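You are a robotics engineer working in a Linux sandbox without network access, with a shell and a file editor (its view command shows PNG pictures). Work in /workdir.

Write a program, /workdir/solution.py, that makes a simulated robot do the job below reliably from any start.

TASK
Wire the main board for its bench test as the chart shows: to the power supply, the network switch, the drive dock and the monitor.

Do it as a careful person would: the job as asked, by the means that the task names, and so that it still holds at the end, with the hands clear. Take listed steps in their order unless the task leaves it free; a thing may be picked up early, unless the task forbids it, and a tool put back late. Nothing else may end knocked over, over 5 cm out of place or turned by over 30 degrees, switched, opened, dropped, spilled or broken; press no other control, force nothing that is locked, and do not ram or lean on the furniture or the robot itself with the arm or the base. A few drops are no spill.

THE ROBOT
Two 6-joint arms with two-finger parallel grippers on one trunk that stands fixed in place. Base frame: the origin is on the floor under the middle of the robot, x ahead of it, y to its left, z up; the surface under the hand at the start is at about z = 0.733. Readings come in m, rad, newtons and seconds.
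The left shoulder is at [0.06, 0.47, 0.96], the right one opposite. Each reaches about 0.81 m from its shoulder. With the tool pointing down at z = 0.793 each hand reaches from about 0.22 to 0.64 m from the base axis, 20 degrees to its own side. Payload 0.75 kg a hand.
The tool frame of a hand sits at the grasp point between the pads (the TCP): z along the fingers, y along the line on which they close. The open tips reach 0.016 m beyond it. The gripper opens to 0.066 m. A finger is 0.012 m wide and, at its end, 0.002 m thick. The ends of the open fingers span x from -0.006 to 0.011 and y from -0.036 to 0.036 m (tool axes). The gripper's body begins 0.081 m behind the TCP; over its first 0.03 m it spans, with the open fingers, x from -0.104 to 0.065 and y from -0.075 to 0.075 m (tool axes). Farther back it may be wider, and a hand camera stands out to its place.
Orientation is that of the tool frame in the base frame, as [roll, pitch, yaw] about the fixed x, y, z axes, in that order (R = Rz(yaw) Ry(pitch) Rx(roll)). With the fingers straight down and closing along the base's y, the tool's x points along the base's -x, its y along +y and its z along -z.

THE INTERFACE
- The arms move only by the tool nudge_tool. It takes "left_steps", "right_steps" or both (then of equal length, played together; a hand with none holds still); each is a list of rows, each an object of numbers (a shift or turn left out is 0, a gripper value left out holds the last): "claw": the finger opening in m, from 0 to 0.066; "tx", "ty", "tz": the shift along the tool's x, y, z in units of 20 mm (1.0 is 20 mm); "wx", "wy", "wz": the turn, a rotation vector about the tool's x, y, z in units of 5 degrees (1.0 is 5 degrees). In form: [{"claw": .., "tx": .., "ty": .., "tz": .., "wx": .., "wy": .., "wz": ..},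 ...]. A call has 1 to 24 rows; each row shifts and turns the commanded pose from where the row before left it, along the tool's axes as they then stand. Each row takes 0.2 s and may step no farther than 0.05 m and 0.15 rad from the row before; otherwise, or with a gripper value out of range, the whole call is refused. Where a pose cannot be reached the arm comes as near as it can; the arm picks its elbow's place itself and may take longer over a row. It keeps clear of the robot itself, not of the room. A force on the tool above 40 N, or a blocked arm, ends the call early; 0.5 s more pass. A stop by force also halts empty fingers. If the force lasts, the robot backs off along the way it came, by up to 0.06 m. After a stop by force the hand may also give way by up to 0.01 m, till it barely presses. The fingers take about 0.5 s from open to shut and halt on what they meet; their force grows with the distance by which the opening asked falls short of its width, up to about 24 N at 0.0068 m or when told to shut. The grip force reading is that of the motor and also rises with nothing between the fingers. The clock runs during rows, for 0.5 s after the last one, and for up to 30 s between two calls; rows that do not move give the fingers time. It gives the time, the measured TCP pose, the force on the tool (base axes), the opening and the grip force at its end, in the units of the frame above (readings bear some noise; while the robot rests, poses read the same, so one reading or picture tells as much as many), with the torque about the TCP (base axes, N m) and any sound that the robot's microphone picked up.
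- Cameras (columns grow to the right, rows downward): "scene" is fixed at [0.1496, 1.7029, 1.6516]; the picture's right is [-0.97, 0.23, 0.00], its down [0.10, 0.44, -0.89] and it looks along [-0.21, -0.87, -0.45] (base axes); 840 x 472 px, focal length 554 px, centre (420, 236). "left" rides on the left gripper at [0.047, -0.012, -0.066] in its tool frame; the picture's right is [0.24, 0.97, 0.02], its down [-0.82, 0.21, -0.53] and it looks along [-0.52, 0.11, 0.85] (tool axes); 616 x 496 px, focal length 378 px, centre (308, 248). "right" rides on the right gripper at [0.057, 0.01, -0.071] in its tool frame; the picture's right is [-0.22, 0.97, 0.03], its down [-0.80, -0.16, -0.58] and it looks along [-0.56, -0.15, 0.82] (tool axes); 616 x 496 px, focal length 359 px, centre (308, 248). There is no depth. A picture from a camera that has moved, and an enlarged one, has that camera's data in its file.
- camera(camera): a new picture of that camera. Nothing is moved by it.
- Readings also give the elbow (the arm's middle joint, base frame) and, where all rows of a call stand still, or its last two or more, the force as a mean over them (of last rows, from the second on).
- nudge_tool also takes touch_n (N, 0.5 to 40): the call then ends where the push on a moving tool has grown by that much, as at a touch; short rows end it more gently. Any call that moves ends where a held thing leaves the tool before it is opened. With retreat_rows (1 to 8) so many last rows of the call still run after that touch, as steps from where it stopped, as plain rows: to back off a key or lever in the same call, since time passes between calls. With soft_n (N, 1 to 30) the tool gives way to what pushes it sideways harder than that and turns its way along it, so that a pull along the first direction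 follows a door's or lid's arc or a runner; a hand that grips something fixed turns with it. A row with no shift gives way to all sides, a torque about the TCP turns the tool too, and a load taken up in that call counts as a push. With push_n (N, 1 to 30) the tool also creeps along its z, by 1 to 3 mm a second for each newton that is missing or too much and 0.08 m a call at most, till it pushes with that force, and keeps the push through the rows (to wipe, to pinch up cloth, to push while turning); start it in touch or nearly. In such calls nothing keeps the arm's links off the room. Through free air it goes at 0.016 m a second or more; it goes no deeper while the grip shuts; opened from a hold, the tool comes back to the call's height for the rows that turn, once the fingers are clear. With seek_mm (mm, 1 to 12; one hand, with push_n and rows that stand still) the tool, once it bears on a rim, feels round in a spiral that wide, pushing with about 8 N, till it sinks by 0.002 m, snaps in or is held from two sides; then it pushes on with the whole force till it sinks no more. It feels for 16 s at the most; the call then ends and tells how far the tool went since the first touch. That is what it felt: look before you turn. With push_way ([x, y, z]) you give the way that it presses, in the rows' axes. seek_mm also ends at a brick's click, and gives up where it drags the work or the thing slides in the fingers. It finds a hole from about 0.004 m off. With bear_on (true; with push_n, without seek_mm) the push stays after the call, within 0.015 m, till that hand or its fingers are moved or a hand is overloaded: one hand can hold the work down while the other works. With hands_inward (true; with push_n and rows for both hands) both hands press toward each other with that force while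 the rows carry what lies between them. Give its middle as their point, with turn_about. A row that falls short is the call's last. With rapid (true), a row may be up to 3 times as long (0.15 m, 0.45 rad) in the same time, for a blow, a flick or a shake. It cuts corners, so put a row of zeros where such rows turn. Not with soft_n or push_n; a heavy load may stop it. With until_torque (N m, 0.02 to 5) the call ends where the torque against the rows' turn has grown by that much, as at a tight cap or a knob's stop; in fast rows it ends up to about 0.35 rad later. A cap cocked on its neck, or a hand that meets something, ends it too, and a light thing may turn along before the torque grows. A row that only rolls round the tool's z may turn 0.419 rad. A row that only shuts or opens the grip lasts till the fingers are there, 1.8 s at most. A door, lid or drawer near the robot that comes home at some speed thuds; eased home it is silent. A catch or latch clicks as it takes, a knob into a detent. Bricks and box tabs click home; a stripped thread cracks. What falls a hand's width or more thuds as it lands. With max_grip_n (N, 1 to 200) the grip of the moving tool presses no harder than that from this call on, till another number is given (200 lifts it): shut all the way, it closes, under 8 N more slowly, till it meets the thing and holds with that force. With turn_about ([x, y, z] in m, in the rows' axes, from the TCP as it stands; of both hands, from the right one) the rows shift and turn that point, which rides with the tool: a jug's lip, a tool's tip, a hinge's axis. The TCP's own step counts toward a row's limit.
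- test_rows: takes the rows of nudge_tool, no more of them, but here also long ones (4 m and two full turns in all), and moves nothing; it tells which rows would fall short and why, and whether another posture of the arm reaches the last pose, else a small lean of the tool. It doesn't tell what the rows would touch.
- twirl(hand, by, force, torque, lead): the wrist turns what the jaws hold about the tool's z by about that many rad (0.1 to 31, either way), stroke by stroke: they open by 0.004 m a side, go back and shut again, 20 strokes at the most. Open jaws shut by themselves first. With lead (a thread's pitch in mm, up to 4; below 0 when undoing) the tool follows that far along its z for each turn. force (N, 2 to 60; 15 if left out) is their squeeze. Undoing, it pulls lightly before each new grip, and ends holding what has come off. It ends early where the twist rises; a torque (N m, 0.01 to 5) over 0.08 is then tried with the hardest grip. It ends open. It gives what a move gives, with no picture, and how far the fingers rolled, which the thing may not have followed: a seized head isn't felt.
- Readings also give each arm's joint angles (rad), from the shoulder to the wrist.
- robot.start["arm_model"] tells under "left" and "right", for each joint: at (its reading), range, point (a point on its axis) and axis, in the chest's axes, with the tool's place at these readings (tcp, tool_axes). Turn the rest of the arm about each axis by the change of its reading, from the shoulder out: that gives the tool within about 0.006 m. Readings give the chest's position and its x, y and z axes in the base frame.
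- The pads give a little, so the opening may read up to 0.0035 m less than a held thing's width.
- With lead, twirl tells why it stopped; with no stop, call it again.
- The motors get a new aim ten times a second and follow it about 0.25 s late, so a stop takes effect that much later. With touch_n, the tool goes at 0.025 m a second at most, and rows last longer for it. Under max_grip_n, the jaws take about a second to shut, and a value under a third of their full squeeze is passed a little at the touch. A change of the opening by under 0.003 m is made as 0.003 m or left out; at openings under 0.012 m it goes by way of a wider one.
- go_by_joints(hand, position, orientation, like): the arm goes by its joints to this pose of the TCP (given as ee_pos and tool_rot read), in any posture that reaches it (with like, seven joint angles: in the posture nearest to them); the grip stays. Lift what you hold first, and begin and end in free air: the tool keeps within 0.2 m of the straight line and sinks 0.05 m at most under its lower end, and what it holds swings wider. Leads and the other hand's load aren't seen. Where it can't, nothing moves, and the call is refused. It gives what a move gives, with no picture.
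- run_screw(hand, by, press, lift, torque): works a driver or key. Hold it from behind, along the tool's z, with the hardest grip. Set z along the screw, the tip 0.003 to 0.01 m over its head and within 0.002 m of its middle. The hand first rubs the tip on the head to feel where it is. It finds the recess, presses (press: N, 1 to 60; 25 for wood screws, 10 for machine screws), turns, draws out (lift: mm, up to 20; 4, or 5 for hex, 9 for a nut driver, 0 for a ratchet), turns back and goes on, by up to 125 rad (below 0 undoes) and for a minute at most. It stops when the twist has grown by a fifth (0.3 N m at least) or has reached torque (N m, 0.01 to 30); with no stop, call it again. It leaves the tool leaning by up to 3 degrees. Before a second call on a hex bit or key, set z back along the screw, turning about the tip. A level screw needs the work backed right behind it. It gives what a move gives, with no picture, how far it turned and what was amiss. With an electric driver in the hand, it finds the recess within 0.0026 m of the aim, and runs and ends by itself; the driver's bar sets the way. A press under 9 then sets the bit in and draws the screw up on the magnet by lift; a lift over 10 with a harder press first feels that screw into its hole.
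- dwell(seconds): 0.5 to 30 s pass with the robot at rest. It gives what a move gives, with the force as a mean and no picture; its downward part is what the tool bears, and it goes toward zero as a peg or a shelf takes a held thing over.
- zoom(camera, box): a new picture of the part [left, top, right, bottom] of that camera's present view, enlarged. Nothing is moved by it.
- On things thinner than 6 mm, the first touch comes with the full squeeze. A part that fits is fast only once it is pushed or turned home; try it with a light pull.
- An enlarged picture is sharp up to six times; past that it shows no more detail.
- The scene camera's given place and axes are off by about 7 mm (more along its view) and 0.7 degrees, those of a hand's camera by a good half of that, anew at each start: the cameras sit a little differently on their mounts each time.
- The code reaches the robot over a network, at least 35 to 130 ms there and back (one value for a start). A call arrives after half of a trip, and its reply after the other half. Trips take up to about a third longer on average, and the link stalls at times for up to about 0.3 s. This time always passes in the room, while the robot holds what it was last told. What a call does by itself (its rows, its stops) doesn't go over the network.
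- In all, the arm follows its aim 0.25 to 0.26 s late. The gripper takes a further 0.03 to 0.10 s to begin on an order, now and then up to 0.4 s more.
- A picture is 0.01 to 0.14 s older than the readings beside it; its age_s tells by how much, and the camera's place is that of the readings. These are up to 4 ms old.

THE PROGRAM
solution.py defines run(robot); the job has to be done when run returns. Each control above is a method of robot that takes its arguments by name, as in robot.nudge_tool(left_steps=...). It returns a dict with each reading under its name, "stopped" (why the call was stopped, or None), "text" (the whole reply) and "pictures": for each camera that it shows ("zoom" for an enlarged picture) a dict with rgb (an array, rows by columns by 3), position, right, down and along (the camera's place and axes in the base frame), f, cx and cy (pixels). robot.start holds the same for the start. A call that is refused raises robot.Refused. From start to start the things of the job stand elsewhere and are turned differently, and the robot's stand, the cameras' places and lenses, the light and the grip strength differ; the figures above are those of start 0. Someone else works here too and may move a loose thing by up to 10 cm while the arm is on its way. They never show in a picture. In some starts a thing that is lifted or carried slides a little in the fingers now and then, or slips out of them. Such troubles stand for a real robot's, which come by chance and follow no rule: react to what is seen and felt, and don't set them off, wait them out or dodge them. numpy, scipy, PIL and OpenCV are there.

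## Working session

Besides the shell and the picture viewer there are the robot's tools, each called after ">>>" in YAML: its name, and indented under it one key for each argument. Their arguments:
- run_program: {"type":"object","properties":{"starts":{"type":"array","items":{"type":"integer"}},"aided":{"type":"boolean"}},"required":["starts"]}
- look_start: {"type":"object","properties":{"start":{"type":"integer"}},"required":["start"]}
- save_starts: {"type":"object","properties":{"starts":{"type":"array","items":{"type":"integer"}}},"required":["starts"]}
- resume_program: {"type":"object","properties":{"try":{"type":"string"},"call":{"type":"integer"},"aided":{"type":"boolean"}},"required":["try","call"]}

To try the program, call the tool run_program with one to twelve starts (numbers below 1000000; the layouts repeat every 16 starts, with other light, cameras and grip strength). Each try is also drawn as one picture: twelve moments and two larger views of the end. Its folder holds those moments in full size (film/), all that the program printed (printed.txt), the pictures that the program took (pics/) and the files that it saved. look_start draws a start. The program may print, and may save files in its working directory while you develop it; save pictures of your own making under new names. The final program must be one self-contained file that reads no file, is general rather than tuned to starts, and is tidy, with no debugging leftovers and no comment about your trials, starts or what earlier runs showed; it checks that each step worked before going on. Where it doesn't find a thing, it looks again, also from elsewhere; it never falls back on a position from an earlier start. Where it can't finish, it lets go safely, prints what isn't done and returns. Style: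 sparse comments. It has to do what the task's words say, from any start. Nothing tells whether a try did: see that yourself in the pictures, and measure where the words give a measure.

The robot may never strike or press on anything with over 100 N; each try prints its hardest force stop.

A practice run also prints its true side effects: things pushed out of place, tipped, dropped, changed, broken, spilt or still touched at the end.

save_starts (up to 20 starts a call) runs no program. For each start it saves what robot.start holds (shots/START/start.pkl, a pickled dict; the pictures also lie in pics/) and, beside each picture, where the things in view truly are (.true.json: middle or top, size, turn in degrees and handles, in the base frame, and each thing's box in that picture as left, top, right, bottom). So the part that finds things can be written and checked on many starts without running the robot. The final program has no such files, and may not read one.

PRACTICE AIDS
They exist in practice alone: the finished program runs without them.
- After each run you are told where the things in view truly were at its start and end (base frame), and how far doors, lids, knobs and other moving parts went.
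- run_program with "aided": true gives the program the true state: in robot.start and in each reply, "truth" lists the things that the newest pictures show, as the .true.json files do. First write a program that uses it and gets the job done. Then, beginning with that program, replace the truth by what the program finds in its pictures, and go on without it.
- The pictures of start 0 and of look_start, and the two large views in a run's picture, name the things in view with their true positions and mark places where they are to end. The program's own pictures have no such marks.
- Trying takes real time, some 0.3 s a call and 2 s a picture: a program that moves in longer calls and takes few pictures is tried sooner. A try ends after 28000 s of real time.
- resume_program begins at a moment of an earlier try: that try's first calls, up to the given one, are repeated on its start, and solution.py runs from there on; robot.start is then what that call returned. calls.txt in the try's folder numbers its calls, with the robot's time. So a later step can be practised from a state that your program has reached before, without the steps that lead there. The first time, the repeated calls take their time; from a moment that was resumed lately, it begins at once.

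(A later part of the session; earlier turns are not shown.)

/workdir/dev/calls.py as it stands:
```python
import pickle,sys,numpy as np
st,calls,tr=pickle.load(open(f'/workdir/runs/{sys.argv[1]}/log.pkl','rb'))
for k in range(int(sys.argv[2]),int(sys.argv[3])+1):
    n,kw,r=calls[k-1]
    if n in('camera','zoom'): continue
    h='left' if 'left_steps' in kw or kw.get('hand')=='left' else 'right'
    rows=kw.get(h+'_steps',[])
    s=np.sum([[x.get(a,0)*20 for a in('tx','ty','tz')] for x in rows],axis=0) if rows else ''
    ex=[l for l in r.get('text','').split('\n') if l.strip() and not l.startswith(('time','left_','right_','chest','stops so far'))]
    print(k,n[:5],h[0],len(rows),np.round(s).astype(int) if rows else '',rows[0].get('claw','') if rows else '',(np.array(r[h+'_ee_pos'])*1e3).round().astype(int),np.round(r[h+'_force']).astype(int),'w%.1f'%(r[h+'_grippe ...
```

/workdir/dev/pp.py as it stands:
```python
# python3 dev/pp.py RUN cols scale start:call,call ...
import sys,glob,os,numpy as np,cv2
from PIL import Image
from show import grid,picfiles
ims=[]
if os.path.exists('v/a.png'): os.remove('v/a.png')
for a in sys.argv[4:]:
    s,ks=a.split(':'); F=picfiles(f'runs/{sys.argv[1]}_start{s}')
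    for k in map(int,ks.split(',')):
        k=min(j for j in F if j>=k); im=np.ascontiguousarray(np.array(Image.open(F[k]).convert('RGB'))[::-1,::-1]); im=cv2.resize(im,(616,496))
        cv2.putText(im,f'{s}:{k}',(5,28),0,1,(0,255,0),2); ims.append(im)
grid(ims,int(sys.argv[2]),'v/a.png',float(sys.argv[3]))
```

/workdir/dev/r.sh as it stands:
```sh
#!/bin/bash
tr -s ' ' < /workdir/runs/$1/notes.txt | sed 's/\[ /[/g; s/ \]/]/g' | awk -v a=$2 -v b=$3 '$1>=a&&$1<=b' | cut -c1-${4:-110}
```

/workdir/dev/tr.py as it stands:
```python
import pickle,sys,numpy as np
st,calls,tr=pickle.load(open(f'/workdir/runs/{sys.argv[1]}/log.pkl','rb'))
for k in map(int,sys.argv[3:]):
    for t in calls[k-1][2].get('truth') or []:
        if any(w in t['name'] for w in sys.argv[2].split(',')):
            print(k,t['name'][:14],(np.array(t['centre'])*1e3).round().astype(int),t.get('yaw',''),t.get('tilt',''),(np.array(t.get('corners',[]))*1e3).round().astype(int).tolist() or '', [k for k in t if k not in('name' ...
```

>>> run_program:
  starts: [48,49,50,51,52,53,54,55,56,57,60,63]
  aided: true

```text
start 48: the program ran to its end; ended at 796 s after 849 calls; force stops 0; side effects: none; picture: runs/028_start48/film.png
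truly, at the start (base frame, m): red lead middle [0.308, 0.162, 0.735]; red plug middle [0.397, 0.229, 0.74], turned -92.0 degrees; red plug middle [0.442, 0.159, 0.74], turned -63.0 degrees; yellow lead middle [0.392, 0.048, 0.737]; yellow plug middle [0.519, 0.085, 0.74], turned -100.0 degrees; yellow plug middle [0.496, 0.054, 0.74], turned -83.0 degrees; blue lead middle [0.301, -0.038, 0.737]; blue plug middle [0.414, -0.027, 0.74], turned -118.0 degrees; blue plug middle [0.407, -0.128, 0.739], turned -117.0 degrees; white lead middle [0.362, -0.32, 0.736]; white plug middle [0.494, -0.302, 0.74], turned -92.0 degrees; white plug middle [0.457, -0.39, 0.74], turned -108.0 degrees; network switch middle [0.626, 0.112, 0.77], turned -92.0 degrees; bench power supply middle [0.592, 0.293, 0.796], turned -97.0 degrees; main board test rig middle [0.588, -0.082, 0.76], turned -90.0 degrees; drive dock middle [0.594, -0.279, 0.794], turned -87.0 degrees
truly, at the end (base frame, m): red lead middle [0.433, 0.154, 0.754]; red plug middle [0.529, 0.301, 0.777], turned -95.0 degrees; red plug middle [0.519, -0.001, 0.777], turned -87.0 degrees; yellow lead middle [0.433, 0.025, 0.754]; yellow plug middle [0.566, 0.119, 0.777], turned -94.0 degrees; yellow plug middle [0.526, -0.056, 0.777], turned -86.0 degrees; blue lead middle [0.415, -0.193, 0.753]; white lead middle [0.42, -0.289, 0.755]; white plug middle [0.514, -0.42, 0.777], turned -96.0 degrees; test monitor middle [0.592, -0.427, 0.833], turned -95.0 degrees; wireless card middle [0.57, 0.494, 0.746], turned -95.0 degrees; bench power supply middle [0.602, 0.292, 0.796], turned -97.0 degrees; green memory card middle [0.577, 0.573, 0.746], turned -95.0 degrees; drive dock middle [0.606, -0.275, 0.794], turned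 -95.0 degrees; clock coin cell middle [0.635, 0.493, 0.746], turned -95.0 degrees

start 49: the program ran to its end; ended at 858 s after 1031 calls; force stops 0; side effects: none; picture: runs/028_start49/film.png
truly, at the start (base frame, m): red lead middle [0.274, 0.239, 0.735]; red plug middle [0.382, 0.299, 0.741], turned -80.0 degrees; red plug middle [0.398, 0.21, 0.741], turned -86.0 degrees; yellow lead middle [0.334, 0.068, 0.739]; yellow plug middle [0.479, 0.12, 0.741], turned -80.0 degrees; yellow plug middle [0.42, 0.012, 0.741], turned -84.0 degrees; blue lead middle [0.282, -0.053, 0.737]; blue plug middle [0.382, -0.047, 0.74], turned -119.0 degrees; blue plug middle [0.402, -0.115, 0.74], turned -91.0 degrees; white lead middle [0.326, -0.256, 0.737]; white plug middle [0.455, -0.276, 0.741], turned -122.0 degrees; white plug middle [0.398, -0.351, 0.741], turned -102.0 degrees; drive dock middle [0.585, -0.263, 0.793], turned -96.0 degrees; main board test rig middle [0.582, -0.061, 0.761], turned -100.0 degrees; test monitor middle [0.558, -0.396, 0.831], turned -97.0 degrees
truly, at the end (base frame, m): red lead middle [0.469, 0.178, 0.76]; red plug middle [0.563, 0.31, 0.777], turned -120.0 degrees; red plug middle [0.543, 0.008, 0.777], turned -100.0 degrees; yellow lead middle [0.436, 0.054, 0.754]; yellow plug middle [0.558, 0.127, 0.777], turned -96.0 degrees; yellow plug middle [0.539, -0.045, 0.777], turned -98.0 degrees; blue lead middle [0.412, -0.157, 0.754]; blue plug middle [0.532, -0.097, 0.776], turned -96.0 degrees; white lead middle [0.409, -0.255, 0.757]; white plug middle [0.526, -0.15, 0.778], turned -96.0 degrees; white plug middle [0.5, -0.391, 0.777], turned -96.0 degrees; test monitor middle [0.575, -0.4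, 0.831], turned -96.0 degrees; wireless card middle [0.566, 0.524, 0.748], turned -96.0 degrees; drive dock middle [0.59, -0.263, 0.793], turned -96.0 degrees; green memory card middle [0.574, 0.604, 0.747], turned -96.0 degrees; bench power supply middle [0.624, 0.273, 0.796], turned -122.0 degrees
Not checked: the white plug at the board, because the board was not seen.

start 50: the program ran to its end; ended at 1192 s after 1089 calls; force stops 0; side effects: none; picture: runs/028_start50/film.png
truly, at the start (base frame, m): red lead middle [0.303, 0.309, 0.739]; red plug middle [0.389, 0.409, 0.743], turned -54.0 degrees; red plug middle [0.428, 0.318, 0.743], turned -69.0 degrees; yellow lead middle [0.346, 0.169, 0.739]; yellow plug middle [0.477, 0.196, 0.743], turned -78.0 degrees; yellow plug middle [0.45, 0.13, 0.743], turned -86.0 degrees; blue lead middle [0.354, -0.089, 0.739]; blue plug middle [0.447, -0.084, 0.742], turned -144.0 degrees; blue plug middle [0.465, -0.193, 0.742], turned -119.0 degrees; white lead middle [0.266, -0.355, 0.738]; white plug middle [0.334, -0.239, 0.743], turned -51.0 degrees; white plug middle [0.381, -0.326, 0.743], turned -39.0 degrees; network switch middle [0.57, 0.248, 0.773], turned -89.0 degrees; bench power supply middle [0.525, 0.41, 0.8], turned -126.0 degrees; main board test rig middle [0.586, 0.019, 0.764], turned -90.0 degrees
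truly, at the end (base frame, m): red lead middle [0.402, 0.27, 0.754]; red plug middle [0.414, 0.444, 0.742], turned -124.0 degrees; yellow lead middle [0.401, 0.143, 0.756]; yellow plug middle [0.508, 0.244, 0.78], turned -87.0 degrees; blue lead middle [0.408, -0.107, 0.756]; blue plug middle [0.517, -0.012, 0.78], turned -87.0 degrees; blue plug middle [0.525, -0.18, 0.78], turned -88.0 degrees; white lead middle [0.42, -0.193, 0.758]; white plug middle [0.52, -0.067, 0.78], turned -86.0 degrees; white plug middle [0.531, -0.314, 0.779], turned -87.0 degrees; bench power supply middle [0.525, 0.41, 0.8], turned -126.0 degrees; test monitor middle [0.61, -0.311, 0.837], turned -87.0 degrees; green memory card middle [0.459, 0.679, 0.749], turned -87.0 degrees; network switch middle [0.585, 0.248, 0.773], turned -87.0 degrees; square processor middle [0.525, 0.682, 0.749], turned -87.0 degrees; drive dock middle [0.604, -0.176, 0.798], turned -87.0 degrees
Not done: the red lead is not plugged into the supply.

start 51: the program ran to its end; ended at 1011 s after 1073 calls; force stops 0; side effects: none; picture: runs/028_start51/film.png
truly, at the start (base frame, m): red lead middle [0.316, 0.214, 0.745]; red plug middle [0.352, 0.298, 0.748], turned -55.0 degrees; red plug middle [0.419, 0.307, 0.748], turned -46.0 degrees; yellow lead middle [0.293, 0.061, 0.745]; yellow plug middle [0.406, 0.116, 0.749], turned -85.0 degrees; yellow plug middle [0.418, 0.006, 0.749], turned -96.0 degrees; blue lead middle [0.319, -0.148, 0.746]; blue plug middle [0.406, -0.09, 0.748], turned -77.0 degrees; blue plug middle [0.439, -0.127, 0.75], turned -88.0 degrees; white lead middle [0.346, -0.119, 0.746]; white plug middle [0.478, -0.125, 0.748], turned -144.0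 degrees; white plug middle [0.409, -0.236, 0.748], turned -115.0 degrees; network switch middle [0.554, 0.242, 0.778], turned -86.0 degrees; drive dock middle [0.559, -0.153, 0.801], turned -87.0 degrees; main board test rig middle [0.555, 0.038, 0.769], turned -81.0 degrees; bench power supply middle [0.474, 0.412, 0.804], turned -91.0 degrees
truly, at the end (base frame, m): red lead middle [0.364, 0.251, 0.763]; red plug middle [0.428, 0.415, 0.785], turned -90.0 degrees; red plug middle [0.472, 0.107, 0.784], turned -84.0 degrees; yellow lead middle [0.374, 0.137, 0.761]; yellow plug middle [0.491, 0.234, 0.785], turned -85.0 degrees; yellow plug middle [0.482, 0.054, 0.785], turned -83.0 degrees; blue lead middle [0.406, -0.107, 0.764]; blue plug middle [0.488, 0.001, 0.785], turned -82.0 degrees; blue plug middle [0.518, -0.153, 0.784], turned -87.0 degrees; white lead middle [0.417, -0.185, 0.76]; white plug middle [0.497, -0.052, 0.785], turned -81.0 degrees; white plug middle [0.532, -0.311, 0.785], turned -85.0 degrees; bench power supply middle [0.5, 0.415, 0.804], turned -90.0 degrees; wireless card middle [0.426, 0.606, 0.755], turned -85.0 degrees; clock coin cell middle [0.491, 0.616, 0.755], turned -85.0 degrees; green memory card middle [0.428, 0.676, 0.754], turned -76.0 degrees

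start 52: the program ran to its end; ended at 812 s after 1055 calls; force stops 0; side effects: none; picture: runs/028_start52/film.png
truly, at the start (base frame, m): red lead middle [0.322, 0.199, 0.746]; red plug middle [0.448, 0.246, 0.75], turned -91.0 degrees; red plug middle [0.43, 0.168, 0.75], turned -73.0 degrees; yellow lead middle [0.314, -0.029, 0.746]; yellow plug middle [0.398, 0.067, 0.75], turned -61.0 degrees; yellow plug middle [0.44, -0.011, 0.751], turned -59.0 degrees; blue lead middle [0.358, -0.055, 0.747]; blue plug middle [0.487, -0.105, 0.749], turned -127.0 degrees; blue plug middle [0.4, -0.166, 0.749], turned -135.0 degrees; white lead middle [0.364, -0.338, 0.746]; white plug middle [0.458, -0.243, 0.75], turned -65.0 degrees; white plug middle [0.474, -0.319, 0.75], turned -55.0 degrees; drive dock middle [0.599, -0.296, 0.804], turned -92.0 degrees; test monitor middle [0.588, -0.434, 0.843], turned -88.0 degrees; network switch middle [0.59, 0.114, 0.78], turned -87.0 degrees; bench power supply middle [0.54, 0.279, 0.807], turned -37.0 degrees
truly, at the end (base frame, m): red lead middle [0.418, 0.095, 0.764]; red plug middle [0.494, 0.257, 0.787], turned -46.0 degrees; red plug middle [0.531, -0.015, 0.787], turned -90.0 degrees; yellow lead middle [0.427, 0.0, 0.765]; yellow plug middle [0.534, 0.119, 0.787], turned -89.0 degrees; yellow plug middle [0.532, -0.07, 0.787], turned -89.0 degrees; blue lead middle [0.423, -0.183, 0.769]; blue plug middle [0.53, -0.124, 0.787], turned -91.0 degrees; blue plug middle [0.529, -0.297, 0.787], turned -92.0 degrees; white lead middle [0.426, -0.305, 0.764]; white plug middle [0.53, -0.179, 0.787], turned -90.0 degrees; white plug middle [0.528, -0.431, 0.787], turned -91.0 degrees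; wireless card middle [0.506, 0.484, 0.756], turned -90.0 degrees; bench power supply middle [0.548, 0.307, 0.807], turned -47.0 degrees; green memory card middle [0.507, 0.564, 0.756], turned -90.0 degrees; test monitor middle [0.607, -0.432, 0.843], turned -90.0 degrees

start 53: the program ran to its end; ended at 801 s after 882 calls; force stops 0; side effects: none; picture: runs/028_start53/film.png
truly, at the start (base frame, m): red lead middle [0.259, 0.346, 0.739]; red plug middle [0.394, 0.38, 0.742], turned -87.0 degrees; red plug middle [0.357, 0.302, 0.742], turned -92.0 degrees; yellow lead middle [0.301, 0.212, 0.739]; yellow plug middle [0.383, 0.142, 0.743], turned -169.0 degrees; yellow plug middle [0.369, 0.11, 0.743], turned -123.0 degrees; blue lead middle [0.301, -0.183, 0.741]; blue plug middle [0.439, -0.125, 0.742], turned -48.0 degrees; white lead middle [0.261, -0.248, 0.739]; white plug middle [0.376, -0.28, 0.742], turned -120.0 degrees; white plug middle [0.351, -0.333, 0.742], turned -119.0 degrees; drive dock middle [0.57, -0.173, 0.798], turned -84.0 degrees; test monitor middle [0.583, -0.317, 0.838], turned -87.0 degrees; network switch middle [0.554, 0.232, 0.773], turned -87.0 degrees; bench power supply middle [0.531, 0.365, 0.801], turned -77.0 degrees; main board test rig middle [0.545, 0.024, 0.764], turned -81.0 degrees
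truly, at the end (base frame, m): red lead middle [0.374, 0.226, 0.759]; red plug middle [0.467, 0.369, 0.78], turned -83.0 degrees; red plug middle [0.482, 0.1, 0.78], turned -89.0 degrees; yellow lead middle [0.368, 0.128, 0.756]; yellow plug middle [0.477, 0.228, 0.78], turned -87.0 degrees; yellow plug middle [0.487, 0.044, 0.781], turned -89.0 degrees; blue lead middle [0.384, -0.073, 0.757]; blue plug middle [0.488, -0.013, 0.781], turned -86.0 degrees; blue plug middle [0.497, -0.176, 0.781], turned -87.0 degrees; white lead middle [0.395, -0.199, 0.757]; white plug middle [0.491, -0.068, 0.78], turned -87.0 degrees; white plug middle [0.505, -0.321, 0.781], turned -87.0 degrees; bench power supply middle [0.543, 0.375, 0.801], turned -86.0 degrees; wireless card middle [0.43, 0.591, 0.749], turned -87.0 degrees; clock coin cell middle [0.495, 0.6, 0.749], turned -87.0 degrees; test monitor middle [0.585, -0.317, 0.838], turned -87.0 degrees

start 54: the program ran to its end; ended at 1110 s after 1134 calls; force stops 0; side effects: none; picture: runs/028_start54/film.png
truly, at the start (base frame, m): red lead middle [0.265, 0.288, 0.748]; red plug middle [0.399, 0.24, 0.753], turned -123.0 degrees; red plug middle [0.316, 0.194, 0.753], turned -118.0 degrees; yellow lead middle [0.312, 0.081, 0.75]; yellow plug middle [0.426, 0.139, 0.753], turned -83.0 degrees; yellow plug middle [0.436, 0.05, 0.753], turned -85.0 degrees; blue lead middle [0.254, -0.017, 0.75]; blue plug middle [0.372, 0.004, 0.753], turned -108.0 degrees; blue plug middle [0.365, -0.081, 0.752], turned -100.0 degrees; white lead middle [0.262, -0.273, 0.749]; white plug middle [0.353, -0.182, 0.753], turned -60.0 degrees; white plug middle [0.385, -0.27, 0.753], turned -75.0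 degrees; drive dock middle [0.532, -0.233, 0.807], turned -99.0 degrees; network switch middle [0.571, 0.162, 0.783], turned -99.0 degrees; main board test rig middle [0.556, -0.042, 0.774], turned -102.0 degrees; bench power supply middle [0.573, 0.362, 0.81], turned -124.0 degrees
truly, at the end (base frame, m): red lead middle [0.417, 0.237, 0.762]; red plug middle [0.458, 0.41, 0.753], turned -120.0 degrees; red plug middle [0.504, 0.054, 0.79], turned -99.0 degrees; yellow lead middle [0.397, 0.07, 0.767]; yellow plug middle [0.517, 0.165, 0.79], turned -95.0 degrees; yellow plug middle [0.5, -0.002, 0.79], turned -95.0 degrees; blue lead middle [0.382, -0.103, 0.766]; blue plug middle [0.492, -0.055, 0.79], turned -98.0 degrees; blue plug middle [0.474, -0.229, 0.79], turned -97.0 degrees; white lead middle [0.372, -0.231, 0.767]; white plug middle [0.487, -0.11, 0.79], turned -95.0 degrees; white plug middle [0.459, -0.372, 0.79], turned -96.0 degrees; test monitor middle [0.537, -0.38, 0.847], turned -96.0 degrees; bench power supply middle [0.573, 0.362, 0.81], turned -124.0 degrees; wireless card middle [0.527, 0.542, 0.759], turned -96.0 degrees; drive dock middle [0.552, -0.238, 0.807], turned -96.0 degrees
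Not done: the red lead is not plugged into the supply.
Not done: the white lead is not plugged into the monitor.

start 55: the program ran to its end; ended at 955 s after 1075 calls; force stops 0; side effects: none; picture: runs/028_start55/film.png
truly, at the start (base frame, m): red lead middle [0.268, 0.197, 0.729]; red plug middle [0.391, 0.221, 0.734], turned -100.0 degrees; red plug middle [0.376, 0.133, 0.734], turned -99.0 degrees; yellow lead middle [0.381, 0.261, 0.731]; yellow plug middle [0.484, 0.197, 0.734], turned -158.0 degrees; yellow plug middle [0.435, 0.158, 0.734], turned -153.0 degrees; blue lead middle [0.303, -0.092, 0.73]; blue plug middle [0.414, -0.122, 0.733], turned -125.0 degrees; blue plug middle [0.378, -0.203, 0.733], turned -131.0 degrees; white lead middle [0.356, -0.294, 0.73]; white plug middle [0.493, -0.299, 0.734], turned -117.0 degrees; white plug middle [0.439, -0.358, 0.734], turned -94.0 degrees; drive dock middle [0.556, -0.17, 0.786], turned -93.0 degrees; network switch middle [0.593, 0.225, 0.763], turned -82.0 degrees; bench power supply middle [0.597, 0.367, 0.789], turned -63.0 degrees; main board test rig middle [0.601, 0.009, 0.754], turned -95.0 degrees
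truly, at the end (base frame, m): red lead middle [0.444, 0.225, 0.751]; red plug middle [0.543, 0.375, 0.769], turned -71.0 degrees; yellow lead middle [0.434, 0.134, 0.747]; blue lead middle [0.411, -0.087, 0.746]; blue plug middle [0.54, -0.013, 0.769], turned -90.0 degrees; blue plug middle [0.505, -0.176, 0.769], turned -91.0 degrees; white lead middle [0.433, -0.197, 0.754]; white plug middle [0.538, -0.066, 0.77], turned -90.0 degrees; white plug middle [0.531, -0.333, 0.77], turned -92.0 degrees; wireless card middle [0.522, 0.583, 0.741], turned -92.0 degrees; bench power supply middle [0.611, 0.397, 0.789], turned -72.0 degrees; test monitor middle [0.606, -0.335, 0.824], turned -92.0 degrees; green memory card middle [0.525, 0.663, 0.74], turned -92.0 degrees; drive dock middle [0.581, -0.177, 0.786], turned -90.0 degrees; network switch middle [0.623, 0.233, 0.763], turned -92.0 degrees; square processor middle [0.593, 0.651, 0.741], turned -107.0 degrees

start 56: the program ran to its end; ended at 780 s after 916 calls; force stops 0; side effects: none; picture: runs/028_start56/film.png
truly, at the start (base frame, m): red lead middle [0.303, 0.374, 0.74]; red plug middle [0.422, 0.441, 0.744], turned -73.0 degrees; red plug middle [0.413, 0.324, 0.744], turned -103.0 degrees; yellow lead middle [0.375, 0.204, 0.74]; yellow plug middle [0.47, 0.283, 0.744], turned -65.0 degrees; yellow plug middle [0.508, 0.177, 0.744], turned -88.0 degrees; blue lead middle [0.363, 0.028, 0.74]; blue plug middle [0.507, -0.003, 0.743], turned -128.0 degrees; blue plug middle [0.422, -0.052, 0.743], turned -103.0 degrees; white lead middle [0.422, -0.245, 0.74]; white plug middle [0.421, -0.101, 0.744], turned -26.0 degrees; white plug middle [0.537, -0.185, 0.744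], turned -26.0 degrees; network switch middle [0.581, 0.325, 0.773], turned -74.0 degrees; main board test rig middle [0.608, 0.129, 0.764], turned -79.0 degrees; bench power supply middle [0.539, 0.506, 0.799], turned -81.0 degrees; drive dock middle [0.663, -0.056, 0.797], turned -85.0 degrees
truly, at the end (base frame, m): red lead middle [0.396, 0.333, 0.757]; red plug middle [0.472, 0.497, 0.78], turned -81.0 degrees; red plug middle [0.498, 0.189, 0.78], turned -87.0 degrees; yellow lead middle [0.406, 0.227, 0.757]; yellow plug middle [0.53, 0.323, 0.78], turned -78.0 degrees; yellow plug middle [0.506, 0.136, 0.78], turned -86.0 degrees; blue lead middle [0.443, -0.024, 0.757]; white lead middle [0.463, -0.114, 0.758]; white plug middle [0.517, 0.03, 0.78], turned -83.0 degrees; bench power supply middle [0.543, 0.507, 0.799], turned -82.0 degrees; network switch middle [0.604, 0.336, 0.773], turned -80.0 degrees; wireless card middle [0.475, 0.689, 0.75], turned -84.0 degrees; clock coin cell middle [0.539, 0.701, 0.75], turned -84.0 degrees

start 57: the program ran to its end; ended at 998 s after 1031 calls; force stops 0; side effects: none; picture: runs/028_start57/film.png
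truly, at the start (base frame, m): red lead middle [0.291, 0.345, 0.731]; red plug middle [0.4, 0.363, 0.734], turned -111.0 degrees; red plug middle [0.405, 0.265, 0.734], turned -115.0 degrees; yellow lead middle [0.263, 0.12, 0.731]; yellow plug middle [0.353, 0.236, 0.735], turned -49.0 degrees; yellow plug middle [0.367, 0.136, 0.735], turned -45.0 degrees; blue lead middle [0.329, -0.073, 0.731]; blue plug middle [0.349, 0.048, 0.734], turned -19.0 degrees; blue plug middle [0.439, -0.002, 0.734], turned -40.0 degrees; white lead middle [0.317, -0.223, 0.731]; white plug middle [0.39, -0.203, 0.735], turned -126.0 degrees; white plug middle [0.443, -0.191, 0.734], turned -58.0 degrees; drive dock middle [0.534, -0.096, 0.787], turned -84.0 degrees; main board test rig middle [0.534, 0.098, 0.754], turned -78.0 degrees; bench power supply middle [0.465, 0.454, 0.789], turned -73.0 degrees; network switch middle [0.501, 0.31, 0.763], turned -86.0 degrees
truly, at the end (base frame, m): red lead middle [0.35, 0.309, 0.751]; red plug middle [0.413, 0.468, 0.77], turned -82.0 degrees; red plug middle [0.473, 0.175, 0.77], turned -86.0 degrees; yellow lead middle [0.359, 0.208, 0.747]; yellow plug middle [0.466, 0.307, 0.77], turned -86.0 degrees; yellow plug middle [0.477, 0.123, 0.77], turned -88.0 degrees; blue lead middle [0.372, -0.016, 0.747]; blue plug middle [0.479, 0.07, 0.77], turned -86.0 degrees; blue plug middle [0.49, -0.093, 0.77], turned -86.0 degrees; white lead middle [0.389, -0.121, 0.75]; white plug middle [0.482, 0.018, 0.77], turned -86.0 degrees; white plug middle [0.499, -0.239, 0.77], turned -87.0 degrees; bench power supply middle [0.485, 0.476, 0.789], turned -84.0 degrees; network switch middle [0.539, 0.312, 0.763], turned -86.0 degrees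; wireless card middle [0.406, 0.672, 0.741], turned -86.0 degrees; test monitor middle [0.574, -0.234, 0.824], turned -86.0 degrees

start 60: the program ran to its end; ended at 784 s after 884 calls; force stops 0; side effects: none; picture: runs/028_start60/film.png
truly, at the start (base frame, m): red lead middle [0.298, 0.13, 0.742]; red plug middle [0.372, 0.186, 0.745], turned -83.0 degrees; red plug middle [0.436, 0.155, 0.745], turned -54.0 degrees; yellow lead middle [0.331, 0.087, 0.744]; yellow plug middle [0.431, 0.025, 0.746], turned -150.0 degrees; yellow plug middle [0.373, -0.032, 0.746], turned -156.0 degrees; blue lead middle [0.325, -0.227, 0.742]; blue plug middle [0.405, -0.14, 0.745], turned -53.0 degrees; blue plug middle [0.421, -0.168, 0.745], turned -47.0 degrees; white lead middle [0.319, -0.376, 0.742]; white plug middle [0.438, -0.292, 0.745], turned -68.0 degrees; white plug middle [0.424, -0.402, 0.745], turned -69.0 degrees; drive dock middle [0.601, -0.26, 0.797], turned -77.0 degrees; network switch middle [0.567, 0.126, 0.774], turned -93.0 degrees; test monitor middle [0.618, -0.396, 0.835], turned -86.0 degrees; main board test rig middle [0.57, -0.066, 0.765], turned -92.0 degrees
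truly, at the end (base frame, m): red lead middle [0.409, 0.151, 0.765]; red plug middle [0.467, 0.321, 0.781], turned -86.0 degrees; red plug middle [0.518, -0.002, 0.781], turned -88.0 degrees; yellow lead middle [0.404, 0.018, 0.758]; yellow plug middle [0.523, -0.054, 0.781], turned -88.0 degrees; blue lead middle [0.42, -0.192, 0.758]; blue plug middle [0.526, -0.107, 0.781], turned -85.0 degrees; blue plug middle [0.538, -0.259, 0.781], turned -86.0 degrees; white lead middle [0.435, -0.288, 0.76]; white plug middle [0.53, -0.159, 0.78], turned -86.0 degrees; white plug middle [0.548, -0.4, 0.781], turned -86.0 degrees; wireless card middle [0.443, 0.508, 0.752], turned -86.0 degrees; bench power supply middle [0.538, 0.324, 0.8], turned -87.0 degrees; green memory card middle [0.437, 0.588, 0.751], turned -86.0 degrees; clock coin cell middle [0.508, 0.518, 0.752], turned -86.0 degrees; square processor middle [0.503, 0.593, 0.752], turned -86.0 degrees

start 63: the program ran to its end; ended at 1009 s after 1019 calls; force stops 0; side effects: none; picture: runs/028_start63/film.png
truly, at the start (base frame, m): red lead middle [0.331, 0.204, 0.74]; red plug middle [0.401, 0.31, 0.743], turned -54.0 degrees; red plug middle [0.453, 0.237, 0.743], turned -54.0 degrees; yellow lead middle [0.353, 0.175, 0.742]; yellow plug middle [0.449, 0.112, 0.744], turned -153.0 degrees; yellow plug middle [0.422, 0.079, 0.744], turned -118.0 degrees; blue lead middle [0.382, -0.033, 0.74]; blue plug middle [0.497, -0.01, 0.743], turned -145.0 degrees; blue plug middle [0.461, -0.168, 0.743], turned -133.0 degrees; white lead middle [0.31, -0.322, 0.739]; white plug middle [0.372, -0.195, 0.743], turned -64.0 degrees; white plug middle [0.45, -0.334, 0.743], turned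 -63.0 degrees; network switch middle [0.567, 0.269, 0.773], turned -82.0 degrees; drive dock middle [0.617, -0.168, 0.797], turned -91.0 degrees; main board test rig middle [0.585, 0.044, 0.764], turned -68.0 degrees; bench power supply middle [0.535, 0.414, 0.8], turned -73.0 degrees
truly, at the end (base frame, m): red lead middle [0.408, 0.249, 0.763]; red plug middle [0.478, 0.429, 0.78], turned -81.0 degrees; red plug middle [0.484, 0.092, 0.78], turned -69.0 degrees; yellow lead middle [0.406, 0.141, 0.756]; yellow plug middle [0.517, 0.267, 0.78], turned -84.0 degrees; yellow plug middle [0.506, 0.043, 0.78], turned -70.0 degrees; blue lead middle [0.44, -0.132, 0.756]; blue plug middle [0.526, -0.008, 0.78], turned -68.0 degrees; blue plug middle [0.565, -0.182, 0.78], turned -84.0 degrees; white lead middle [0.463, -0.212, 0.76]; white plug middle [0.547, -0.058, 0.78], turned -68.0 degrees; white plug middle [0.58, -0.323, 0.78], turned -84.0 degrees; bench power supply middle [0.552, 0.438, 0.8], turned -84.0 degrees; wireless card middle [0.457, 0.579, 0.75], turned -91.0 degrees; clock coin cell middle [0.514, 0.595, 0.75], turned -84.0 degrees; network switch middle [0.592, 0.276, 0.773], turned -84.0 degrees
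```

```bash
cd /workdir; python3 dev/s.py 028_start50 028_start54 | cut -c1-170; for s in 48 49 51 52 53 55 56 57 60 63; do python3 dev/s.py 028_start$s | grep -E '##|@|found|!' | cut -c1-170; done
```

```text
## 028_start50
36 board-yellow L25/0.2 hold:18 f:18x17N d0.2 dev[4 -2 -0]
127 switch-yellow L20/0.0 f:15x11N d-0.3 dev[16 -2 2]
200 board-blue R30/2.3 hold:19 f:17x14N d-0.6 dev[5 -1 -0]
297 dock-blue R20/0.0 f:17x14N d-0.1 dev[3 -0 0]
376 board-red L35/1.0 hold:18 f:17x17N d0.9 dev[5 -2 -0]
472 supply-red L25/0.7 @531 a lead is caught
539 supply-red L15/2.3 @565 a lead is caught
572 supply-red L30/2.4 @601 a lead is caught
607 board-white R15/6.2 hold:19 line:5 f:18x15N d1.3 dev[11 -2 2]
715 monitor-white R20/0.0 f:20x14N d-0.3 dev[2 0 -0]
807 supply-red L30/3.4 @833 a lead is caught
840 supply-red L25/0.8 @866 a lead is caught
900 supply-red L25/1.2 @925 a lead is caught
931 supply-red L30/1.8 @959 a lead is caught
992 supply-red L30/3.5 @1017 a lead is caught
1024 supply-red L25/1.0 @1054 a lead is caught
1089 PLUGGED 7 dict_values([1, 1, 1, 1, 1, 9, 1, 1])
rbo 0.98 -0.6 | ysw 1.00 0. | wmo 0.99 -0.7 | bdo 0.97 -0.2 | wbo 1.00 -0.3 | bbo 0.95 -0. | ybo 0.94 0. | rbo 0.97 -0.6 | ysw 1.00 0.2
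## 028_start54
36 switch-yellow L20/0.0 f:19x15N d-0.6 dev[25 -4 3]
112 board-blue R20/1.7 hold:19 f:26x18N d1.8 dev[18 2 6]
224 board-yellow L35/1.1 hold:18 line:10 moved:2 f:18x17N d1.2 dev[17 -0 6]
331 board-red L15/4.9 hold:19 f:11x9N d1.5 dev[17 1 6]
422 supply-red L25/0.5 @479 a lead is caught
485 supply-red L20/2.3 @513 a lead is caught
519 supply-red L20/2.2 @546 a lead is caught
552 monitor-white lk:2 R20/3.3 f:14x17N d0.4 dev[3 0 -0]
625 supply-red L15/1.6 @652 a lead is caught
659 supply-red L20/1.7 @686 a lead is caught
693 clear-board-white lk:5 R10/4.7>
727 dock-blue R20/0.0 f:19x17N d0.1 dev[22 -5 3]
810 board-white lk:2 R35/3.6 hold:18 f:21x18N d0.3 dev[17 1 6]
947 supply-red L25/2.5 @972 a lead is caught
978 supply-red L35/4.0 @1008 a lead is caught
1042 supply-red L15/1.6 @1066 a lead is caught
1072 supply-red L30/3.1 @1097 a lead is caught
1134 PLUGGED 6 dict_values([1, 1, 1, 1, 9, 1, 1, 1])
ysw 1.00 -0.1 | wmo 0.99 -2.2 | wmo 0.98 -2. | bdo 0.79 -0.7 | wbo 0.96 -0.1 | bbo 0.86 -0.2 | ybo 0.95 0.3 | rbo 0.97 -0.6 | ysw 1.00 -0.
## 028_start48
## 028_start49
1007 found again board [-0.7 -1.4 0.8 0. -0. 0.1]
## 028_start51
711 board-white lk:2 @726 the fingers missed the lead
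726 board-white lk:2 @744 the fingers missed the lead
744 board-white lk:2 @762 the fingers missed the lead
762 board-white lk:2 @780 the fingers missed the lead
780 board-white lk:2 @798 the fingers missed the lead
823 board-white lk:2 @839 the fingers missed the lead
839 board-white R25/8.6 hold:18 line:14 @925 the plug could not be lined up
## 028_start52
## 028_start53
## 028_start55
## 028_start56
## 028_start57
36 dock-blue R20/0.0 hold:17 line:5 f:26x16N d0.3 dev[32 7 -2] !: hold lost snap
519 board-white R40/1.9 @532 the plug does not lie as it seemed to
533 board-white R40/1.9 @550 the plug does not lie as it seemed to
551 board-white lk:3 R40/1.9 @589 the plug does not lie as it seemed to
## 028_start60
## 028_start63
192 board-yellow L25/3.0 hold:18 f:34x39N d0.6 dev[5 -0 0] @318 the plug did not go home
```

```bash
cd /workdir; dev/r.sh 028_start50 472 532 110; dev/r.sh 028_start54 440 480 110; python3 dev/tr.py 028_start50 red,supply,board 476 535 543| cut -c1-80; rm -f v/a.png; cd dev; python3 - <<'E'
import pickle,numpy as np
for s,ks in ((50,(530,564,600,832,865)),(54,(478,512,545,651))):
    st,calls,tr=pickle.load(open(f'../runs/028_start{s}/log.pkl','rb'))
    for k in ks: print(s,k,np.round(calls[k-1][2]['left_ee_pos'],3),np.round(calls[k-1][2]['left_force']))
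E
cd ..; python3 dev/pp.py 028 4 0.55 50:544,546 54:490,492 51:716,718,731,733,905,925 57:524,528,530,532,546,550
```

```text
472 ===== supply red
477 red [('0.55', '(397 400 742.8 h71.9)')]
477 plan left cost 0.71 pitch 25.00 open 23.80 
481 lying 1.00 [-0.6 1.2 -0.5 0. -0.6 -0.4]
484 lying 0.96 [0.9 0. -1.1 0. -0.4 0.1]
487 down [-1. 0.2 -0.5 0.1 0.2 0.1]
488 width -1.40
490 in hand 1.00 [2.3 -0. -1.7 0.1 -0.2 -0.2]
490 spin -0.05
493 travel left 0.10 0.02 23.97
527 tow [0.4 3.25 -0.1] [1.86 6.03 0.03]
528 tow [-1.12 4.17 -0.48] [2.21 6.9 0.01]
529 tow [0.04 5.79 0.13] [0.69 7.82 -0.38]
530 tow [-0.22 7.22 0.78] [1.85 9.44 0.23]
531 SETBACK a lead is caught
441 in hand 0.98 [2. -0.2 -1.1 -0. -0.9 -1.1]
441 spin 0.02
444 travel left 0.10 0.02 28.00
476 tow [2. 4.08 1.36] [4.33 8.97 1.08]
477 tow [1.37 5.58 0.96] [5.32 11.46 1.85]
478 tow [0.57 9.08 -0.54] [4.69 12.95 1.45]
479 SETBACK a lead is caught
476 red lead [368 197 748]   [[317, 240, 739], [374, 115, 752], [489, 99, 780], 
476 red plug [511  99 780] -90.0 91  
476 bench power su [525 410 800] -126.0 0  
535 red lead [419 294 763]   [[365, 480, 745], [484, 106, 780], [488, 103, 781],
535 red plug [394 479 746] -107.0 90  
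535 red plug [511 101 781] -95.0 90  
535 bench power su [525 410 800] -126.0 0  
543 red lead [393 263 752]   [[378, 441, 740], [484, 103, 780], [489, 102, 780],
543 red plug [411 441 741] -111.0 92  
543 red plug [511 101 781] -93.0 90  
543 bench power su [525 410 800] -126.0 0  
543 orange board l [596 625 751] -87.0 0  
50 530 [0.424 0.487 0.845] [ 0. -4.  2.]
50 564 [0.433 0.485 0.84 ] [-5. -4.  0.]
50 600 [0.446 0.496 0.835] [-3. -7.  1.]
50 832 [0.446 0.492 0.836] [-4. -7.  1.]
50 865 [0.436 0.484 0.843] [-5. -5.  1.]
54 478 [0.47  0.442 0.864] [-4. -4.  0.]
54 512 [0.486 0.444 0.856] [-6. -4.  0.]
54 545 [0.49  0.444 0.858] [-6. -4. -0.]
54 651 [0.487 0.443 0.859] [-7. -4. -0.]
```

View /workdir/v/a.png

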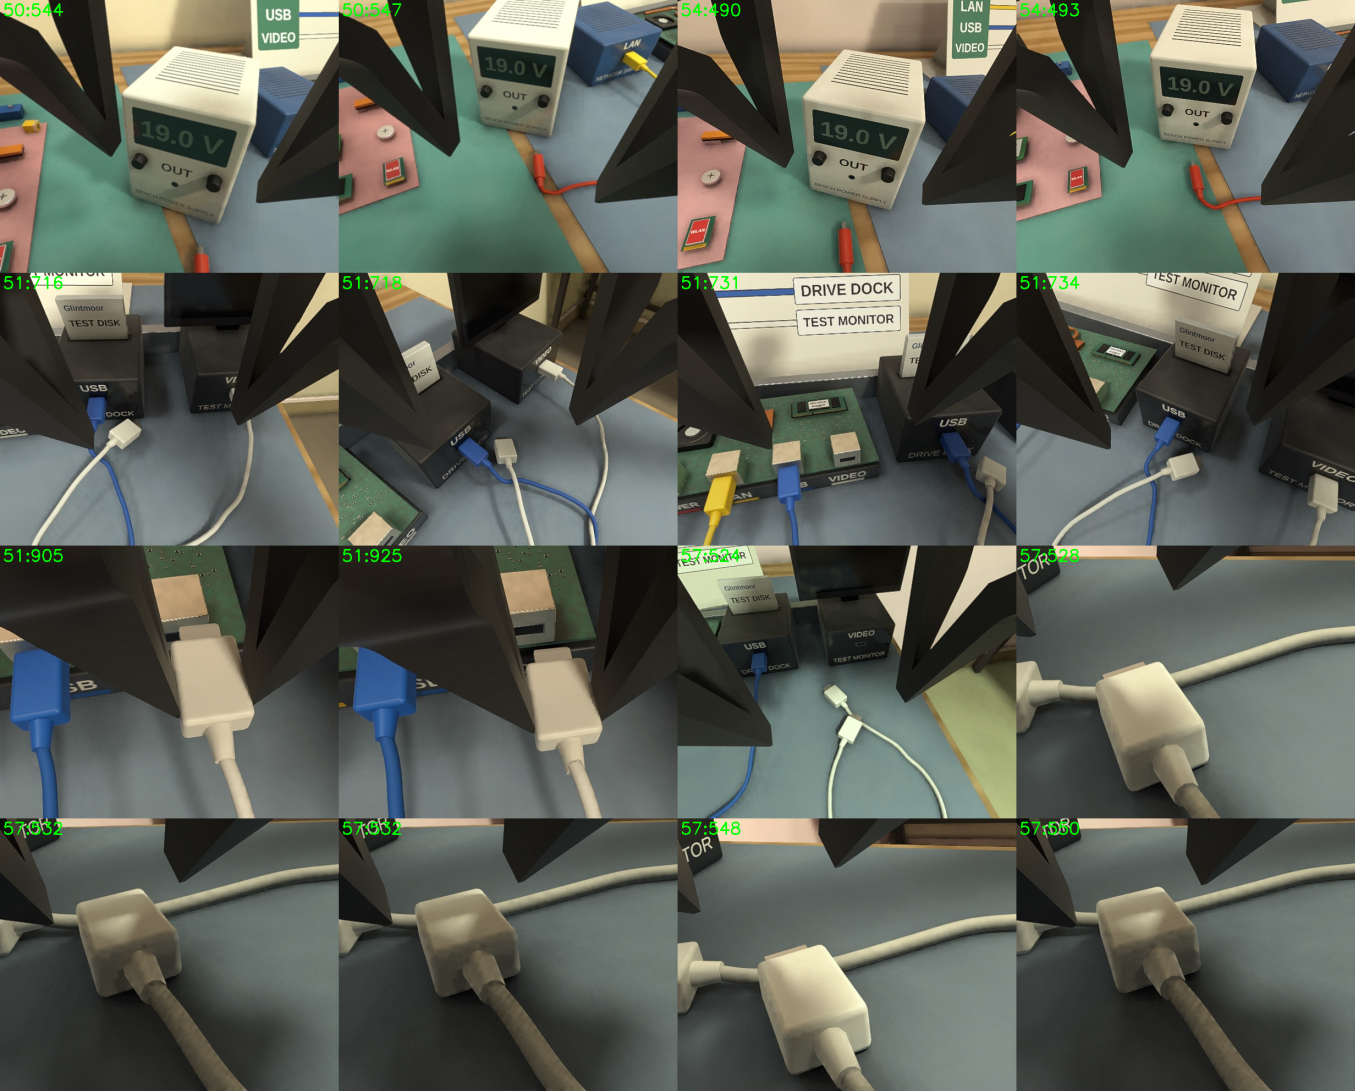

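```bash
cd /workdir; dev/r.sh 028_start51 711 930 140 | grep -v -E "inspect|panel|tow" | head -70; python3 dev/tr.py 028_start51 "white plug" 716 734 806 828| cut -c1-80; python3 dev/calls.py 028_start51 719 726; dev/r.sh 028_start57 519 600 140 | grep -v -E "inspect|panel|tow"
```

```text
711 ===== board white
716 lead 0.13 0.05
716 white [('0.47', '(506 -191 764.3 h-37.0)'), ('0.01', '(558 -412 750.6 h-60.9)')]
718 lead 0.00 0.35
718 lead 0.27 0.20
718 lead 0.00 0.28
718 white [('0.47', '(506 -191 763.6 h-35.7)')]
718 draw out right 0.08 (506 -191 763.6 h-35.7) [436.32 -148.46 763.76] [385.33 -116.82 771.76]
724 cord 1.70 [2.27 2.53 1.79]
726 SETBACK the fingers missed the lead
726 ===== board white
734 white [('0.47', '(503 -192 765.1 h-38.7)')]
736 white [('0.47', '(503 -194 763.1 h-37.6)')]
736 draw out right 0.09 (503 -194 763.1 h-37.6) [434.69 -148.11 763.43] [384.79 -114.78 771.43]
742 cord 1.40 [0.95 1.33 1.53]
744 SETBACK the fingers missed the lead
744 ===== board white
752 white [('0.30', '(503 -198 758.4 h-41.4)')]
754 white [('0.46', '(501 -195 763.5 h-38.8)')]
754 draw out right 0.09 (501 -195 763.5 h-38.8) [430.41 -146.31 763.41] [381.02 -112.25 771.41]
760 cord 2.00 [-0.11 -1.42 -0.58]
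762 SETBACK the fingers missed the lead
762 ===== board white
770 white [('0.47', '(498 -198 761.4 h-42.9)')]
772 white [('0.46', '(497 -199 760.9 h-41.0)')]
772 draw out right 0.09 (497 -199 760.9 h-41.0) [428.27 -146.93 763.12] [380.46 -110.68 771.12]
778 cord 2.00 [0.93 -0.11 0.06]
780 SETBACK the fingers missed the lead
780 ===== board white
788 white [('0.47', '(494 -200 762.3 h-43.7)')]
790 white [('0.47', '(494 -201 760.7 h-43.1)')]
790 draw out right 0.09 (494 -201 760.7 h-43.1) [430.59 -148.72 763.15] [384.15 -110.72 771.15]
796 cord 1.70 [-0.03 0.9 -1.06]
798 SETBACK the fingers missed the lead
823 ===== board white
830 white [('0.42', '(494 -206 752.2 h-47.8)')]
832 white [('0.47', '(490 -201 759.5 h-45.2)')]
832 draw out right 0.08 (490 -201 759.5 h-45.2) [428.32 -147.45 763.17] [383.26 -107.83 771.17]
837 cord 1.70 [0.48 -1.2 -1.25]
839 SETBACK the fingers missed the lead
839 ===== board white
847 lead 0.28 0.40
847 lead 0.37 0.29
847 white [('0.43', '(490 -207 752.5 h-51.1)'), ('0.01', '(559 -394 750.7 h131.3)')]
847 plan right cost 14.76 pitch 5.00 open 40.86 
851 lying 0.66 [-3.6 -0.8 5.5 7.6 15.3 3.7]
851 plan right cost 8.64 pitch 25.00 open 36.36 
855 lying 1.00 [-0.5 0.2 0.5 5.9 0.5 0.2]
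859 lying 1.00 [-0. -0.1 0.9 6. -0.3 0.]
860 down [0.3 0.9 -0.1 0.4 -0.2 0.2]
861 width -1.16
863 in hand 0.96 [2.1 0.5 -0.8 -0.6 -0.4 1.5]
863 spin 0.60
871 lookout [-55.9 -14.9 57.7] 11
872 in hand 0.99 [-1.6 -0.6 6.8 1. -30.2 -2.1]
881 hold 3.80 [16.12 26.54 13.17] [0.58 0.81 1.34 0.83 0.68 -1.44]
897 pressing 18.67 2.10 [-2. 1.7 -0.6 -0.3 -0.4 0.2] [-2.7 0.6 24.8]
899 in hand 0.71 [0.3 0. -0.1 0.1 -2.2 0.6]
899 line 0.71 7 [-26.8 -0.1 -1.2 0.2 -2.2 0.7]
901 in hand 0.69 [0.2 -0.1 -0.2 -0.4 -1.1 0.3]
901 line 0.69 0 [-7.4 2.8 34.8 1.6 -3.8 0.4]
903 line 0.66 0 [-11.4 -4.4 17.6 1. -1.6 -0.]
905 line 0.65 2 [-11.2 -5.8 20.4 1.4 -1.7 -0.3]
907 line 0.65 2 [-12.2 -5.8 15.5 1. -1.3 -0.4]
909 line 0.63 2 [-12.3 -6.2 14.6 0.9 -1.3 -0.4]
911 line 0.68 0 [-15.9 -8.1 4.3 0.4 -0.4 -0.5]
913 line 0.69 2 [-12.9 -6.2 19.5 1.2 -1.5 -0.4]
915 line 0.65 2 [-10.8 -5.7 24. 1.2 -2. -0.3]
917 line 0.61 3 [-13.4 -6.7 12.2 0.8 -1.1 -0.5]
919 line 0.61 3 [-13.7 -6.9 13.2 0.5 -1.2 -0.6]
716 white plug [ 500 -183  769] -129.0 72  
716 white plug [ 532 -311  785] -85.0 90  
734 white plug [ 497 -184  769] -130.0 74  
734 white plug [ 532 -311  785] -85.0 90  
806 white plug [ 487 -192  764] -137.0 74  
806 white plug [ 532 -311  785] -85.0 90  
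828 white plug [ 487 -192  764] -137.0 74  
828 white plug [ 532 -311  785] -85.0 90  
719 nudge r 2 [0 0 0] 0.026 [ 465 -137  926] [-8 -7 -1] w25.8 right joints allow a turn about the tool's z of: [1.571, -4.
720 nudge r 4 [ 17 -28  96]  [ 441 -146  834] [0 1 3] w25.8 right joints allow a turn about the tool's z of: [1.571, -4.
721 nudge r 2 [ 3 -1 30]  [ 441 -146  803] [2 0 3] w25.8 right joints allow a turn about the tool's z of: [1.571, -4.
722 nudge r 4 [ 2 -1 40]  [ 441 -146  762] [2 1 3] w25.8 right joints allow a turn about the tool's z of: [1.571, -4.
723 nudge r 1 [ -4  13 -20]  [ 443 -144  764] [ 1  2 -4] w25.8 right joints allow a turn about the tool's z of: [1.571, -4.
724 nudge r 2 [0 0 0] 0.002 [ 444 -143  765] [ 5  4 -4] w1.7 right joints allow a turn about the tool's z of: [1.571, -4.
725 nudge r 2 [0 0 0] 0.0127 [ 444 -142  766] [ 0  1 -5] w12.9 right joints allow a turn about the tool's z of: [1.571, -4.
726 nudge r 8 [ -1   5 -71]  [ 442 -141  834] [ 0  0 -5] w12.9 right joints allow a turn about the tool's z of: [1.571, -4.
519 ===== board white
524 lead 0.31 0.79
524 white [('0.51', '(398 -211 735.1 h-36.6)'), ('0.30', '(581 -337 733.6 h-25.8)'), ('0.27', '(452 -184 734.6 h31.6)')]
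524 plan right cost 1.94 pitch 40.00 open 31.64 
528 lying 0.91 [-0.9 -1. 1.8 1.3 -0.6 -0.3]
532 lead 0.25 0.53
532 lying 0.75 [-29.5 0.2 1. 1.2 5.8 -179.8]
532 SETBACK the plug does not lie as it seemed to
533 ===== board white
544 white [('0.55', '(453 -184 734.4 h30.5)'), ('0.50', '(399 -211 734.9 h-36.9)')]
544 plan right cost 1.97 pitch 40.00 open 31.64 
548 lying 0.87 [-1. -1.5 2. 3.4 0.1 -0.1]
550 lead 0.19 0.54
550 lying 0.73 [-29.5 0.1 0.9 1. 5.6 -179.9]
550 SETBACK the plug does not lie as it seemed to
551 ===== board white
561 white [('0.51', '(398 -212 735.1 h-37.4)'), ('0.30', '(452 -184 734.7 h31.9)'), ('0.01', '(439 -327 735.2 h130.7)')]
563 white [('0.39', '(452 -184 734.9 h32.1)'), ('0.30', '(397 -213 734.4 h-38.9)')]
563 draw out right 0.10 (397 -213 734.4 h-38.9) [326.63 -169.71 744.99] [275.38 -138.52 752.99]
569 cord 3.80 [0.87 1.93 0.29]
582 lead 0.13 0.03
582 white [('0.55', '(360 -163 734.7 h-23.9)'), ('0.25', '(440 -190 734.7 h11.1)')]
582 plan right cost 1.98 pitch 40.00 open 31.64 
586 lying 0.93 [-0.7 -0.5 0.4 0.6 0.5 0.1]
589 lead 0.17 0.50
589 lying 0.76 [-28.1 -0.1 0.3 0.7 -0.1 179.9]
589 SETBACK the plug does not lie as it seemed to
590 ===== monitor white
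595 lead 0.00 1.00
595 white [('0.55', '(440 -189 734.5 h10.2)'), ('0.05', '(360 -162 735.0 h-23.9)')]
595 plan right cost 0.20 pitch 25.00 open 31.64 
599 lying 0.81 [1.2 -0.8 -1.2 1.8 -0.5 0.4]
```

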